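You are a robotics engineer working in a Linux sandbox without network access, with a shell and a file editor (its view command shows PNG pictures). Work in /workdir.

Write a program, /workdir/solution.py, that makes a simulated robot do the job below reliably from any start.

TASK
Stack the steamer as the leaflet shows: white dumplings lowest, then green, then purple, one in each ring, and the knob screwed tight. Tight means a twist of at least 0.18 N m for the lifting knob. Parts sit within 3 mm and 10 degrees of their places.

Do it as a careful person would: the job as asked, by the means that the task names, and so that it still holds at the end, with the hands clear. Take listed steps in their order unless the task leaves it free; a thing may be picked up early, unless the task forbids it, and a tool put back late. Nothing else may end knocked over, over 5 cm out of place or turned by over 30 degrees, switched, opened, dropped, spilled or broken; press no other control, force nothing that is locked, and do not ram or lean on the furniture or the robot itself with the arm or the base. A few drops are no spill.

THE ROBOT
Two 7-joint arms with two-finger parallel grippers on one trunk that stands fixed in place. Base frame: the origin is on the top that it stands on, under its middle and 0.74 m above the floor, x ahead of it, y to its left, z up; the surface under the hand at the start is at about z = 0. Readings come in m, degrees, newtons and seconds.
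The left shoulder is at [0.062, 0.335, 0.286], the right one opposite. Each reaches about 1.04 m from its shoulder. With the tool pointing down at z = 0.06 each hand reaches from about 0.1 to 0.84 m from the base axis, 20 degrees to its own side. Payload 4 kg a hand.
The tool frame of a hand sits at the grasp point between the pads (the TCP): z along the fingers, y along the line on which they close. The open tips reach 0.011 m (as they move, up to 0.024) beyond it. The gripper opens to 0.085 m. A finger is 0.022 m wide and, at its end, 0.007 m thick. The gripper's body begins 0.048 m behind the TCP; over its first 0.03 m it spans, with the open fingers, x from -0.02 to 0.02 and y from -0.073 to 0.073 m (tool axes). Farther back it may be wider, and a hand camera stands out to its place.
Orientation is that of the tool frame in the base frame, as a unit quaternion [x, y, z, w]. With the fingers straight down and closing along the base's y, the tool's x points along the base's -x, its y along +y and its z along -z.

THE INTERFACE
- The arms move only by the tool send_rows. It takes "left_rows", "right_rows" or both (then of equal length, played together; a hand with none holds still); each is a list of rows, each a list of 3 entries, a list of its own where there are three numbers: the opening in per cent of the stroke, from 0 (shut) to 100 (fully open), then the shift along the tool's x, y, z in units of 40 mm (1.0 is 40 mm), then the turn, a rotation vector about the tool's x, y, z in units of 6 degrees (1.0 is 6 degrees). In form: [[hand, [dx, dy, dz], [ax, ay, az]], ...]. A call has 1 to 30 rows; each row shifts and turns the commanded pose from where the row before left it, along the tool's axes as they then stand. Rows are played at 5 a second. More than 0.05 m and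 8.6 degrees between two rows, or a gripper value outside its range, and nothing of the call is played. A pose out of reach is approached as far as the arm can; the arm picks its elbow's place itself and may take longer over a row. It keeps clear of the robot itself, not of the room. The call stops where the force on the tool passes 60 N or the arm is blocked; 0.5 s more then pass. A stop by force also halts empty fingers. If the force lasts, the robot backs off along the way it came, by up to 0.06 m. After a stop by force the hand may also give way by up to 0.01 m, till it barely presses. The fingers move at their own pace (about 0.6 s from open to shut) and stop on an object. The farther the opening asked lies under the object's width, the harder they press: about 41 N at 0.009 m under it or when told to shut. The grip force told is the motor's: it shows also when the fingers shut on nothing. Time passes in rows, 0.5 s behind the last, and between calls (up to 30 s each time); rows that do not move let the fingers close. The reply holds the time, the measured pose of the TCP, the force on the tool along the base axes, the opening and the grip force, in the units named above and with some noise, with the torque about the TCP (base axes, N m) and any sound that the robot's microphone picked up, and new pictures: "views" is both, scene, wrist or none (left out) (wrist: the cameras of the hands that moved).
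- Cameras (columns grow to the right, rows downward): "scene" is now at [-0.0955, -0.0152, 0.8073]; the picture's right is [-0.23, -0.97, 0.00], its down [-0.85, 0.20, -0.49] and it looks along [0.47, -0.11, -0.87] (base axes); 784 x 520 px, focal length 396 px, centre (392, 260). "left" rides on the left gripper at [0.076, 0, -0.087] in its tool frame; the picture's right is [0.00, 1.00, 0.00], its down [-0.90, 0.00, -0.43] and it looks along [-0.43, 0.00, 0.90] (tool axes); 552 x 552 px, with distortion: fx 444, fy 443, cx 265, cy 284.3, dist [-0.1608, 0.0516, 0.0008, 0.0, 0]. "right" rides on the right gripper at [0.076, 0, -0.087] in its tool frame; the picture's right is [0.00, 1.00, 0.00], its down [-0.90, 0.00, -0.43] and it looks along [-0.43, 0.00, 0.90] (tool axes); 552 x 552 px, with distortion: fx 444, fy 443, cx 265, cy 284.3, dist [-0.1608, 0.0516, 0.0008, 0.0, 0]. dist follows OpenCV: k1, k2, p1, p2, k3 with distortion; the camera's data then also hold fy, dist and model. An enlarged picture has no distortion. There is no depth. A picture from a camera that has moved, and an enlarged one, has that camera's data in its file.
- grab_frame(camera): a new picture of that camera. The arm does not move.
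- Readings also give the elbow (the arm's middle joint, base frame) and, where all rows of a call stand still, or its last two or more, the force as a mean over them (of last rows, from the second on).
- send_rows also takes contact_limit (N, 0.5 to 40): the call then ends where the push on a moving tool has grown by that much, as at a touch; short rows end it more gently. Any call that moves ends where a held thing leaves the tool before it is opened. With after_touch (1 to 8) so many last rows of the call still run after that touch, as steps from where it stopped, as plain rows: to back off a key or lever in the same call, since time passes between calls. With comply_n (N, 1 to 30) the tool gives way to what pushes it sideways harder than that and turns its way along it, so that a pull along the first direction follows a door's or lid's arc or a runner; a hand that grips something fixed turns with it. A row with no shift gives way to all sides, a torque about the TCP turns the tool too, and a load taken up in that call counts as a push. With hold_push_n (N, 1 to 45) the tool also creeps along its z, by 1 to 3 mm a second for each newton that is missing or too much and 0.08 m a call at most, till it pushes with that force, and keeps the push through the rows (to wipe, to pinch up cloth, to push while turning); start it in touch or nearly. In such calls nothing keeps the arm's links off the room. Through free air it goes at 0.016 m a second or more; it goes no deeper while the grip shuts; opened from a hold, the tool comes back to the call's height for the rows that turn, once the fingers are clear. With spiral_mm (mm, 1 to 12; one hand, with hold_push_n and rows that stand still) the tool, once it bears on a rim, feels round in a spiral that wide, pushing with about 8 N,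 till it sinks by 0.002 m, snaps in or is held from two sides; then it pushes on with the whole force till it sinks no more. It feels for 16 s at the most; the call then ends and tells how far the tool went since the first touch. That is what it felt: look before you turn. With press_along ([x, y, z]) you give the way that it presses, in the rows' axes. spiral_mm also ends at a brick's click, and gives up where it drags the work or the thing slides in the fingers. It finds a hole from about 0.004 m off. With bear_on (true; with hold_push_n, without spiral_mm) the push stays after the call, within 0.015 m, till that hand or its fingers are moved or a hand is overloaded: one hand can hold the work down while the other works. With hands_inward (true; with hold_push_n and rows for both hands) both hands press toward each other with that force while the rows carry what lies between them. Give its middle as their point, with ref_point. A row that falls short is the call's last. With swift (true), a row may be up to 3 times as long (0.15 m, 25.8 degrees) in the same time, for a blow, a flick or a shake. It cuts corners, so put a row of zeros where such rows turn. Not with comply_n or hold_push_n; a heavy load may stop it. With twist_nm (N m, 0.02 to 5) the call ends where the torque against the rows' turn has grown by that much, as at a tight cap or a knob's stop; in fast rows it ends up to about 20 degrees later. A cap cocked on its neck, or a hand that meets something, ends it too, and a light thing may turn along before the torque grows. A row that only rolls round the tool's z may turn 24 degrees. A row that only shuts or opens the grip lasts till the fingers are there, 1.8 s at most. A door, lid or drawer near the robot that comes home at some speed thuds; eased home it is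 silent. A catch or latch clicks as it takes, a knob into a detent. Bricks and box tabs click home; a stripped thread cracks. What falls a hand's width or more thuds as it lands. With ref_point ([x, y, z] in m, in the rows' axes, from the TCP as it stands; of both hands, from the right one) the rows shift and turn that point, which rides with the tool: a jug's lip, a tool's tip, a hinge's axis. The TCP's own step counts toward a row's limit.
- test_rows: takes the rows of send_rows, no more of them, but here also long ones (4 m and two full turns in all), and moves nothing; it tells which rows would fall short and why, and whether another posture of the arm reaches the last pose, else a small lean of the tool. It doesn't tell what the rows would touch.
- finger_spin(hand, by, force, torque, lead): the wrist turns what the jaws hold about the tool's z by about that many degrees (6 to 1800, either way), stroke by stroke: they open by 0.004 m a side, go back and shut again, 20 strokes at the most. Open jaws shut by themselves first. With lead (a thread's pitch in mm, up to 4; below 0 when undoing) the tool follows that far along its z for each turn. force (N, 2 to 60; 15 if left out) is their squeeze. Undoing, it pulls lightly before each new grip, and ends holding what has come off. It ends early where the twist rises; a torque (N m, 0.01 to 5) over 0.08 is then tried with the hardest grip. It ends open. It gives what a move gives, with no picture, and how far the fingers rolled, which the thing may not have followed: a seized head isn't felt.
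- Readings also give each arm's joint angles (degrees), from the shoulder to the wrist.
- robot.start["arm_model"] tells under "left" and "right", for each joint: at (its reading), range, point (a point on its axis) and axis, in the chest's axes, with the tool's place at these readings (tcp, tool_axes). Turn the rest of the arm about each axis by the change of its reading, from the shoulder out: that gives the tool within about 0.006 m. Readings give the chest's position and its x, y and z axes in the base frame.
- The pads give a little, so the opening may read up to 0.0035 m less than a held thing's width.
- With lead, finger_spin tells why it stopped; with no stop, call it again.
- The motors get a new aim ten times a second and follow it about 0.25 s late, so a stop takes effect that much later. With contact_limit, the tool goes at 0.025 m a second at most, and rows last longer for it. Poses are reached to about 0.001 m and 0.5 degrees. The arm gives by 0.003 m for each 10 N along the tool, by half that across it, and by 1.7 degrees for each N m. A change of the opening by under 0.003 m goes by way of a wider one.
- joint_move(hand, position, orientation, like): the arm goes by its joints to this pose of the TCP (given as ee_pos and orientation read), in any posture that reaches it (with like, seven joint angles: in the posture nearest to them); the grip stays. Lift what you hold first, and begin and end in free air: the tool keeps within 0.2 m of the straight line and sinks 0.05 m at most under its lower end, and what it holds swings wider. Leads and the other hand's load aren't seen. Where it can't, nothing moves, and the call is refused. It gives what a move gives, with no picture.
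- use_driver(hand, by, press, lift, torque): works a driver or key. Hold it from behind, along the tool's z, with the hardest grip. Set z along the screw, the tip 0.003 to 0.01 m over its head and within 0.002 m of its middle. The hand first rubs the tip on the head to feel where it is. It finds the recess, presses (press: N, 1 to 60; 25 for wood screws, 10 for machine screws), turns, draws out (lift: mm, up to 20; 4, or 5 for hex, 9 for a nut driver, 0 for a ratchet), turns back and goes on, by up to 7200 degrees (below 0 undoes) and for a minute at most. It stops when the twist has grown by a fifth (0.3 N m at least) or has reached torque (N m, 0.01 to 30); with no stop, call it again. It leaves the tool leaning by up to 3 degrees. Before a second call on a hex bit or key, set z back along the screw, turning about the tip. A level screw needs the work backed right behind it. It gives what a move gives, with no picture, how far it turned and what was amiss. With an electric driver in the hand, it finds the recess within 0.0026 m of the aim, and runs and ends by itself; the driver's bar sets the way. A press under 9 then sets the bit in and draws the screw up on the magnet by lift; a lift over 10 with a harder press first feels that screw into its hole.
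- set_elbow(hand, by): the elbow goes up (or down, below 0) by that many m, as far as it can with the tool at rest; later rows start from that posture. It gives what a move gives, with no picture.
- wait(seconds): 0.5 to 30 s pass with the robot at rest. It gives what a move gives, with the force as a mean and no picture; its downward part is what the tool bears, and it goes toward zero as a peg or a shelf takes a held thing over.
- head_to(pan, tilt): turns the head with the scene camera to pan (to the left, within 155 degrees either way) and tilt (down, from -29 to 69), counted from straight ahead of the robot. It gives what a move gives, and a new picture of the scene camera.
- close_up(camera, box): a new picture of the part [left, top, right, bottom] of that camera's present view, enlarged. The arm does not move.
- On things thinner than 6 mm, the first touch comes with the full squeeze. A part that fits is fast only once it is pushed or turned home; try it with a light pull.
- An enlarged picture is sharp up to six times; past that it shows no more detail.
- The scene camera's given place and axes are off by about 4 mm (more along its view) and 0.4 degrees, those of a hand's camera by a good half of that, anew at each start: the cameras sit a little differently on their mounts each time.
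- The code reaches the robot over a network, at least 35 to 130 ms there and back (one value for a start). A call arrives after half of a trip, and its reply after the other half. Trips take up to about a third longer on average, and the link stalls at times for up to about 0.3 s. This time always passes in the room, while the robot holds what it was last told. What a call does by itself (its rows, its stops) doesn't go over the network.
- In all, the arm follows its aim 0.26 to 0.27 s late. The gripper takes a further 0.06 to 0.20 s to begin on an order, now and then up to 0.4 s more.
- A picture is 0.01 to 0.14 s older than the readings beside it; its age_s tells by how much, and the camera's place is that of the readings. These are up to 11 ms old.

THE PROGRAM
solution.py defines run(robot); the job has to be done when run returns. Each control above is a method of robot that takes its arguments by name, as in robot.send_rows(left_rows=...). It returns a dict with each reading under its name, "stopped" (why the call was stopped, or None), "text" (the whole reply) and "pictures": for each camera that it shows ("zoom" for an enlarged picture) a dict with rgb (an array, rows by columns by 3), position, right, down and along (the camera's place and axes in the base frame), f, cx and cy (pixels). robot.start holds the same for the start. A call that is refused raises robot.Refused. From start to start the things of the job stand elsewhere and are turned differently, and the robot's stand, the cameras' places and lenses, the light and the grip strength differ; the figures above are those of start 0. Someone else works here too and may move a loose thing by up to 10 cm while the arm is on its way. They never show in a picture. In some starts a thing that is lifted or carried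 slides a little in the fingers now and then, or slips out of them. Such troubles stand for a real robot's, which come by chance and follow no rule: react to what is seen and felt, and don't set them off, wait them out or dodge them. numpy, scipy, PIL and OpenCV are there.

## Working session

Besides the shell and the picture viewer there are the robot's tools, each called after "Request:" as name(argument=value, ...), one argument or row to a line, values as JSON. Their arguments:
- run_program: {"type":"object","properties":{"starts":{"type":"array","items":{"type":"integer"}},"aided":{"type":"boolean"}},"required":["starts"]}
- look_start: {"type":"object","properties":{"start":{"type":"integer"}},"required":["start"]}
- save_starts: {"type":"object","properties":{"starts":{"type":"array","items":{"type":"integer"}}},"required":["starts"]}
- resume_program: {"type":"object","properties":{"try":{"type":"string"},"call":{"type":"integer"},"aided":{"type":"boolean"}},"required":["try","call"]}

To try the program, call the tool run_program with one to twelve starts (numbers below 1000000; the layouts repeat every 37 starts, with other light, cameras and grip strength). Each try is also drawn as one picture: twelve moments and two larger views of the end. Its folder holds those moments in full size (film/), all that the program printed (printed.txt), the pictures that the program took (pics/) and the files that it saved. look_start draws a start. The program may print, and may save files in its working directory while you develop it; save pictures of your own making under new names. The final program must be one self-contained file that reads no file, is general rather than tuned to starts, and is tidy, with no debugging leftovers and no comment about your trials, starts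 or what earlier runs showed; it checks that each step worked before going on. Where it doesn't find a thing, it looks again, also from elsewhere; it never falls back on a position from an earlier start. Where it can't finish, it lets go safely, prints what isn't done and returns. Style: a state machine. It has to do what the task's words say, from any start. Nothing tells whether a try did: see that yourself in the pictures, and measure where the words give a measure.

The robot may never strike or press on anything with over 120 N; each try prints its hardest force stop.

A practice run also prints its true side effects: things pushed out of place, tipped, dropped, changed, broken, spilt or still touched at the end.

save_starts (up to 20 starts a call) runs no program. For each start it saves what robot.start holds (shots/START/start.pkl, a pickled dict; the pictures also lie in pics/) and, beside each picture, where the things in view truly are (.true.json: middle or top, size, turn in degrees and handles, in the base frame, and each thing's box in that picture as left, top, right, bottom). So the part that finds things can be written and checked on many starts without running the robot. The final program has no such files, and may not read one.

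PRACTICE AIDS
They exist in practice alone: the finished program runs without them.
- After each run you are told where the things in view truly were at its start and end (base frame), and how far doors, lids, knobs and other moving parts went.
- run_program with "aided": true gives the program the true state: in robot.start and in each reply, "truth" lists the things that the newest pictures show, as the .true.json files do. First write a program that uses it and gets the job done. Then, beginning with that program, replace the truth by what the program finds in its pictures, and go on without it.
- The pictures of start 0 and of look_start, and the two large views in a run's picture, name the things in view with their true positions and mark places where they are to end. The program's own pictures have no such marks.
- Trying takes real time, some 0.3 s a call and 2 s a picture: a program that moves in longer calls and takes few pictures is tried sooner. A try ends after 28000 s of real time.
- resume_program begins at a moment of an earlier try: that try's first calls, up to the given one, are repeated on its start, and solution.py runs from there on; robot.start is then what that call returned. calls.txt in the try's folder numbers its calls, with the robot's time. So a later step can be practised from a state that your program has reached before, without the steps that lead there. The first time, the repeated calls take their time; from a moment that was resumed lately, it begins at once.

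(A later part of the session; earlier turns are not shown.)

View /workdir/tmp/final_a.png

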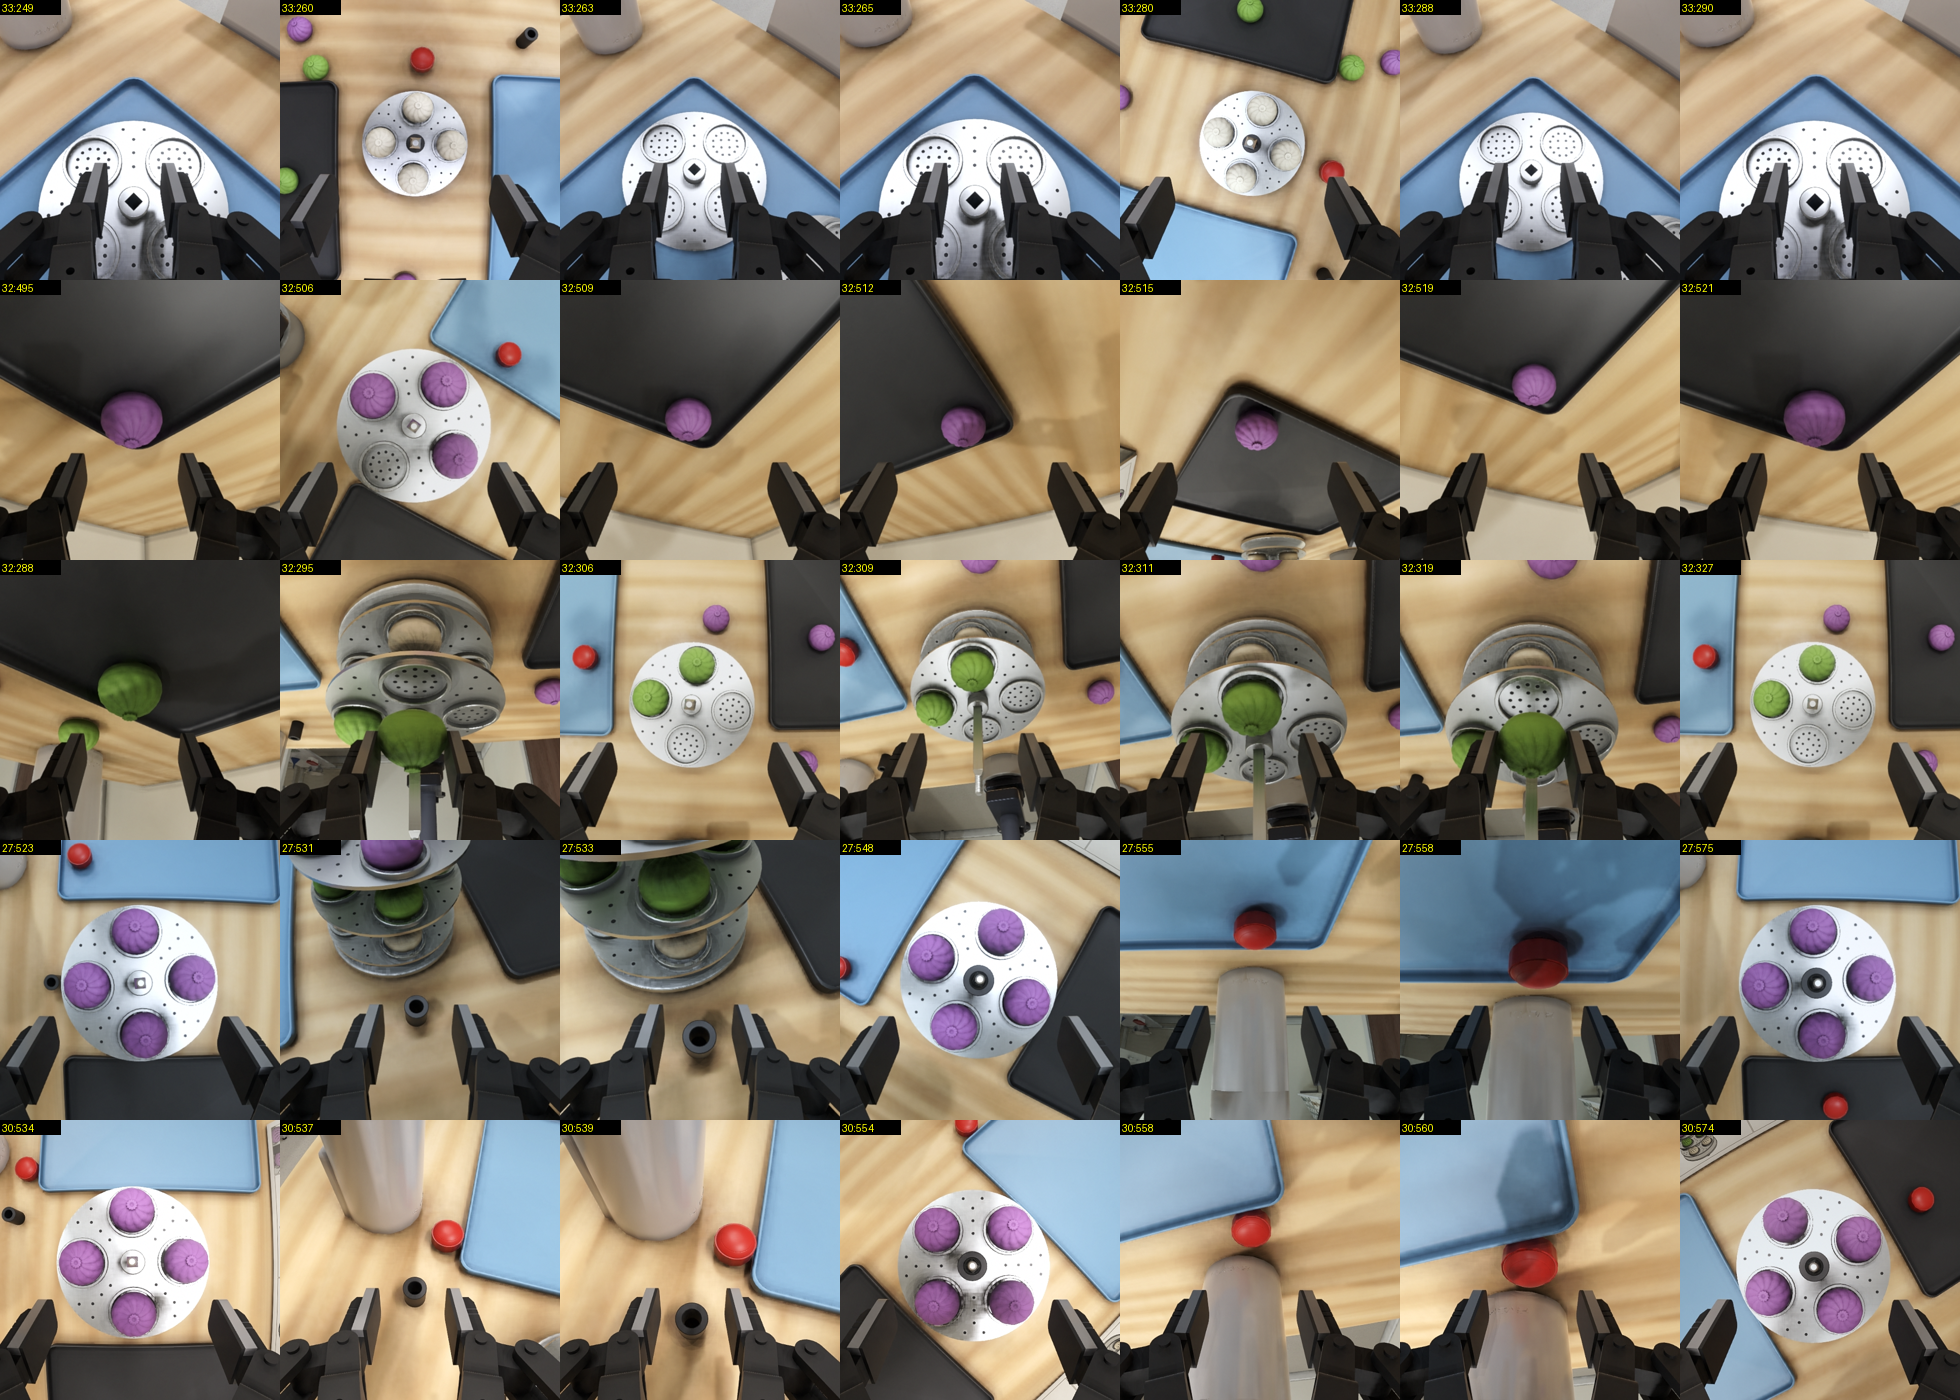

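View /workdir/tmp/final_b.png

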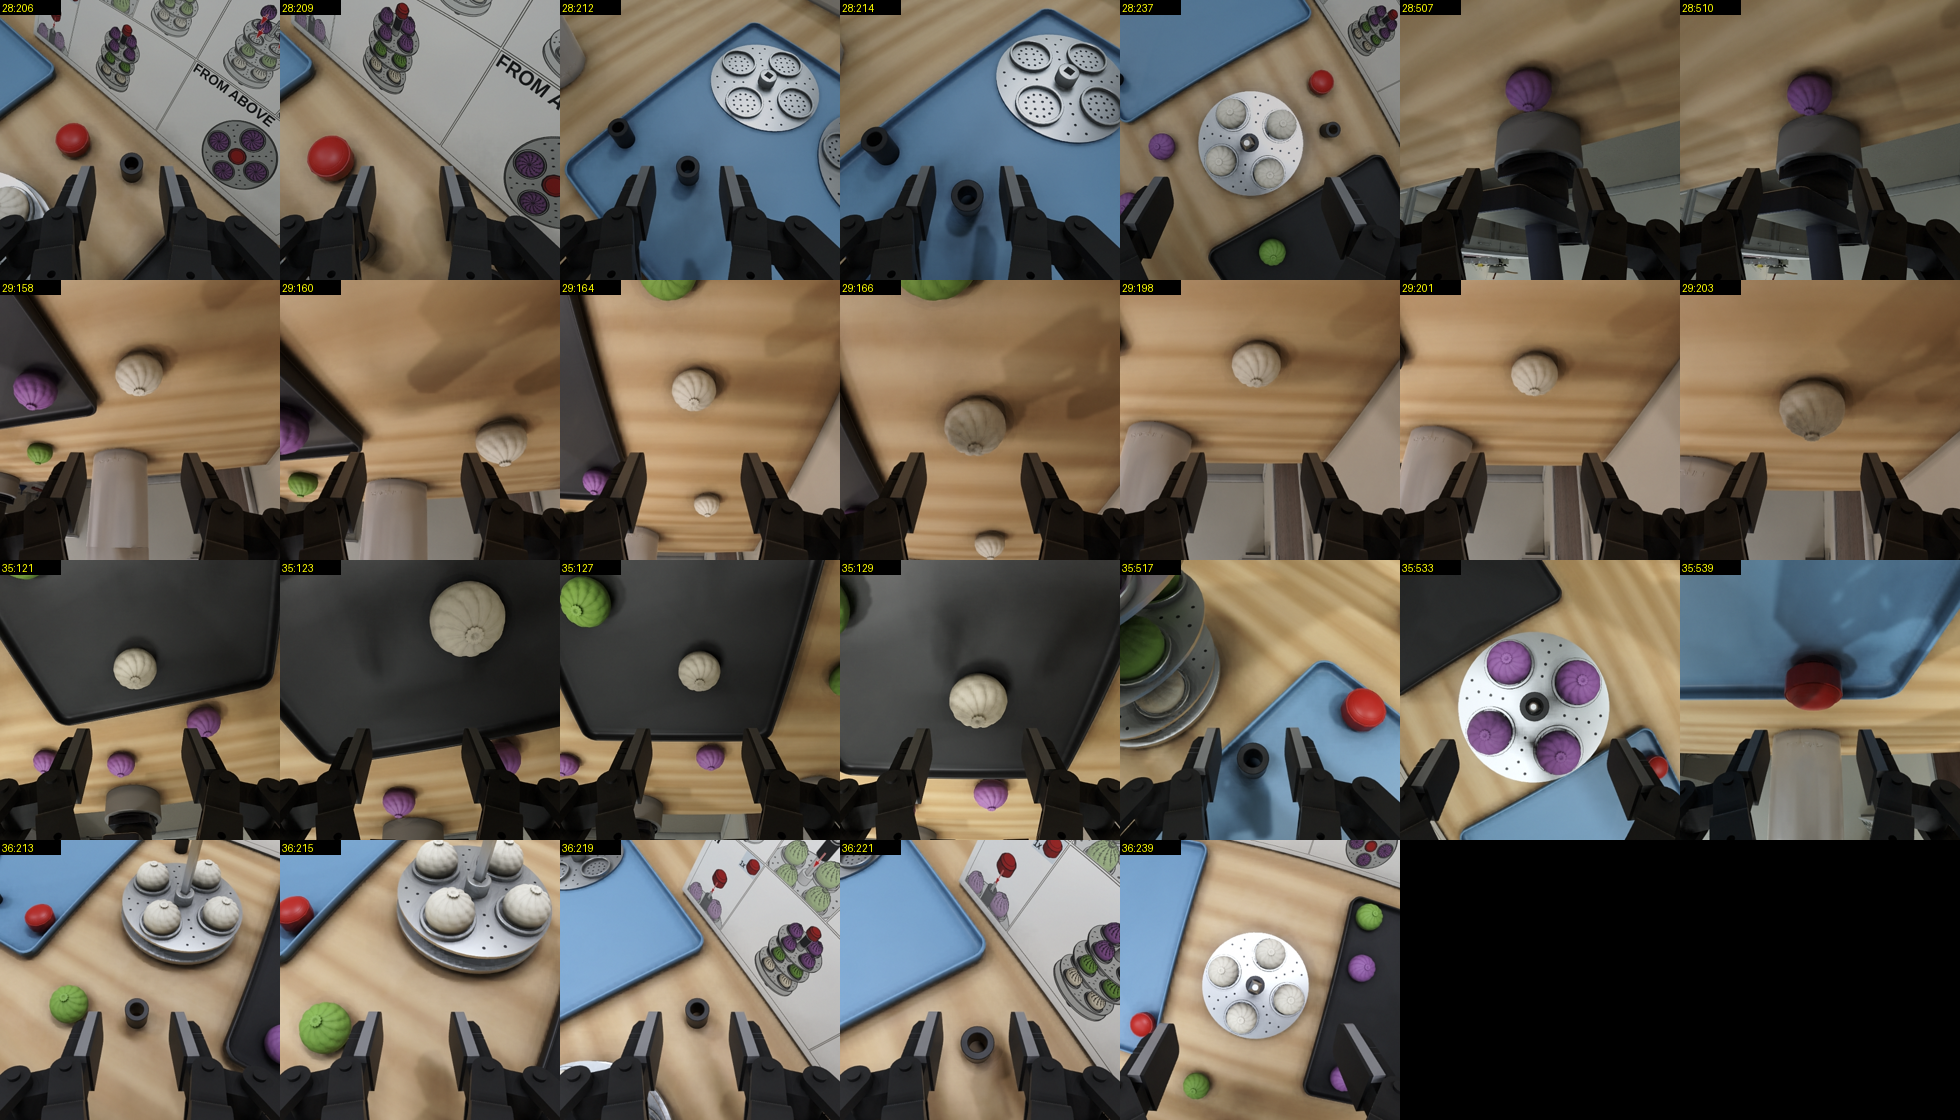

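```bash
cd /workdir; python - <<'E'
import glob,os
def show(s,a,b):
    d=f'runs/038_start{s}'
    calls=[l.split() for l in open(d+'/calls.txt')]
    pics=[os.path.basename(f)[:-4] for f in sorted(glob.glob(d+'/pics/*.png')) if not os.path.basename(f).startswith('000')]
    gi=[i for i,c in enumerate(calls) if c[3] in('grab_frame','head_to','close_up')]
    assert len(gi)==len(pics),(len(gi),len(pics))
    m=dict(zip(gi,pics)); inv={int(v[:3]):k for k,v in m.items()}
    out=[]
    for i in range(inv[a],inv[b]+1):
        dt=float(calls[i][1])-float(calls[i-1][1])
        out.append(f'\n[{m[i]}]' if i in m else f'{calls[i][3][:4]}{dt:.1f}')
    print('==',s,' '.join(out))
show(33,247,309); show(33,457,475); show(32,472,536); show(32,286,327)
show(27,531,598); show(30,537,596); show(35,515,582); show(34,503,545)
E
```

```text
== 33 
[247_right] send1.8 
[249_right] send1.2 send2.2 send1.3 test0.2 send2.2 send1.3 send1.6 test0.4 send2.8 
[260_right] test1.0 send4.1 
[263_right] send2.3 
[265_right] send1.7 send2.1 send1.1 test0.1 send2.1 send1.3 send1.6 test0.2 send4.8 join2.4 join2.9 test0.1 send3.1 
[280_left] test1.2 send3.5 join2.5 join2.8 test0.2 send4.4 
[288_right] send2.3 
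[290_right] send1.6 send0.9 send2.1 send1.1 test0.2 send2.6 send2.9 
[298_right] send1.1 send0.9 send0.9 send5.6 send2.1 send1.1 send1.5 test0.3 send1.7 
[309_right]
== 33 
[457_right] send2.5 
[459_right] send1.7 send2.1 send1.1 test0.2 send2.7 send3.1 
[467_right] send1.2 send3.7 send2.1 send1.6 send1.4 test0.4 send1.9 
[475_right]
== 32 
[472_right] send1.9 
[474_right] send1.1 send2.0 send1.2 test0.1 send2.6 send2.8 
[481_right] send1.2 send1.5 send1.8 send1.2 send1.3 test0.3 send3.4 
[490_right] test1.6 send3.2 
[493_right] send1.7 
[495_right] send1.0 send0.8 send2.2 send1.1 test0.2 send1.9 send0.9 send1.4 test0.3 send2.9 
[506_right] test0.6 send2.8 
[509_right] test0.6 send2.8 
[512_right] test0.3 send3.7 
[515_right] test1.1 send5.6 
[519_right] send1.8 
[521_right] send1.1 send2.2 send1.0 test0.1 send2.6 send6.0 
[528_right] send1.1 send1.4 send1.9 send1.2 send1.4 test0.2 send3.0 
[536_right]
== 32 
[286_right] send1.8 
[288_right] send1.0 send2.0 send1.7 test0.1 send2.6 send2.9 
[295_right] send1.1 send0.7 send0.8 send1.4 send1.8 send1.0 send1.3 test0.3 send3.1 
[306_right] test0.8 send3.6 
[309_right] send1.4 
[311_right] send0.8 send1.9 send1.5 test0.2 send1.9 send1.8 
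[319_right] send1.1 send1.4 send2.0 send0.9 send1.4 test0.2 send2.8 
[327_right]
== 27 
[531_right] send1.7 
[533_right] send1.0 send0.8 send2.1 send1.2 test0.2 send2.7 send2.2 send1.0 send3.1 send2.3 send1.2 send1.5 test0.3 send4.2 
[548_right] test1.8 send4.5 join2.3 join2.7 test0.1 send2.8 
[555_left] send1.4 
[558_left] send0.9 send2.2 send1.8 test0.3 send2.6 send4.3 send1.8 send2.1 send1.1 send1.4 test0.4 send3.8 join2.7 join2.2 test0.1 send3.6 
[575_right] test0.7 send3.0 
[578_right] send1.4 
[580_right] send0.8 send2.1 send1.7 test0.3 send2.7 send2.3 send1.0 send0.9 send0.8 send0.9 send1.4 send2.1 send1.0 send1.5 test0.5 send2.4 
[598_right]
== 30 
[537_right] send1.5 
[539_right] send0.9 send2.2 send1.2 test0.1 send2.6 send2.5 send1.0 send3.0 send2.3 send1.4 send1.3 test0.2 send1.6 
[554_right] test3.6 send6.6 send1.4 
[558_right] send1.4 
[560_right] send0.8 send2.0 send1.7 test0.6 send2.6 send4.1 send1.8 send1.8 send1.2 send1.3 test0.3 send3.6 
[574_right] test0.6 send3.4 
[577_right] send1.5 
[579_right] send0.8 send2.2 send1.7 test0.2 send2.5 send1.8 send1.0 send0.8 send0.8 send0.7 send1.4 send1.9 send0.9 send1.4 test0.2 send3.2 
[596_right]
== 35 
[515_left] send1.5 
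[517_left] send1.0 send2.2 send1.2 test0.1 send2.6 send1.6 send1.0 send0.8 send0.8 send3.0 send1.9 send1.2 send1.4 test0.3 send1.8 
[533_left] test2.0 send5.8 
[537_left] send1.4 
[539_left] send0.8 send0.8 send2.2 send1.5 test0.2 send2.6 send4.5 send1.8 send2.0 send1.0 send1.4 test0.3 send4.2 join2.7 join2.3 test0.1 send3.2 
[557_right] test0.6 send3.0 
[560_right] send1.5 
[562_right] send0.9 send0.8 send0.8 send2.0 send1.5 test0.2 send2.6 send2.2 send1.0 send0.8 send0.8 send0.8 send1.4 send2.2 send1.1 send1.5 test0.2 send2.1 
[582_right]
== 34 
[503_right] send1.7 
[505_right] send1.0 send1.0 send2.0 send1.3 test0.2 send2.7 send1.9 send1.1 send0.9 send0.8 send0.9 send3.1 send2.4 send1.1 send1.5 test0.3 send2.0 
[523_right] test0.8 send2.7 
[526_right] send1.5 
[528_right] send0.9 send2.1 send1.3 test0.3 send2.7 send2.3 send1.1 send0.8 send0.9 send1.5 send2.1 send1.0 send1.5 test0.4 send1.8 
[545_right]
```

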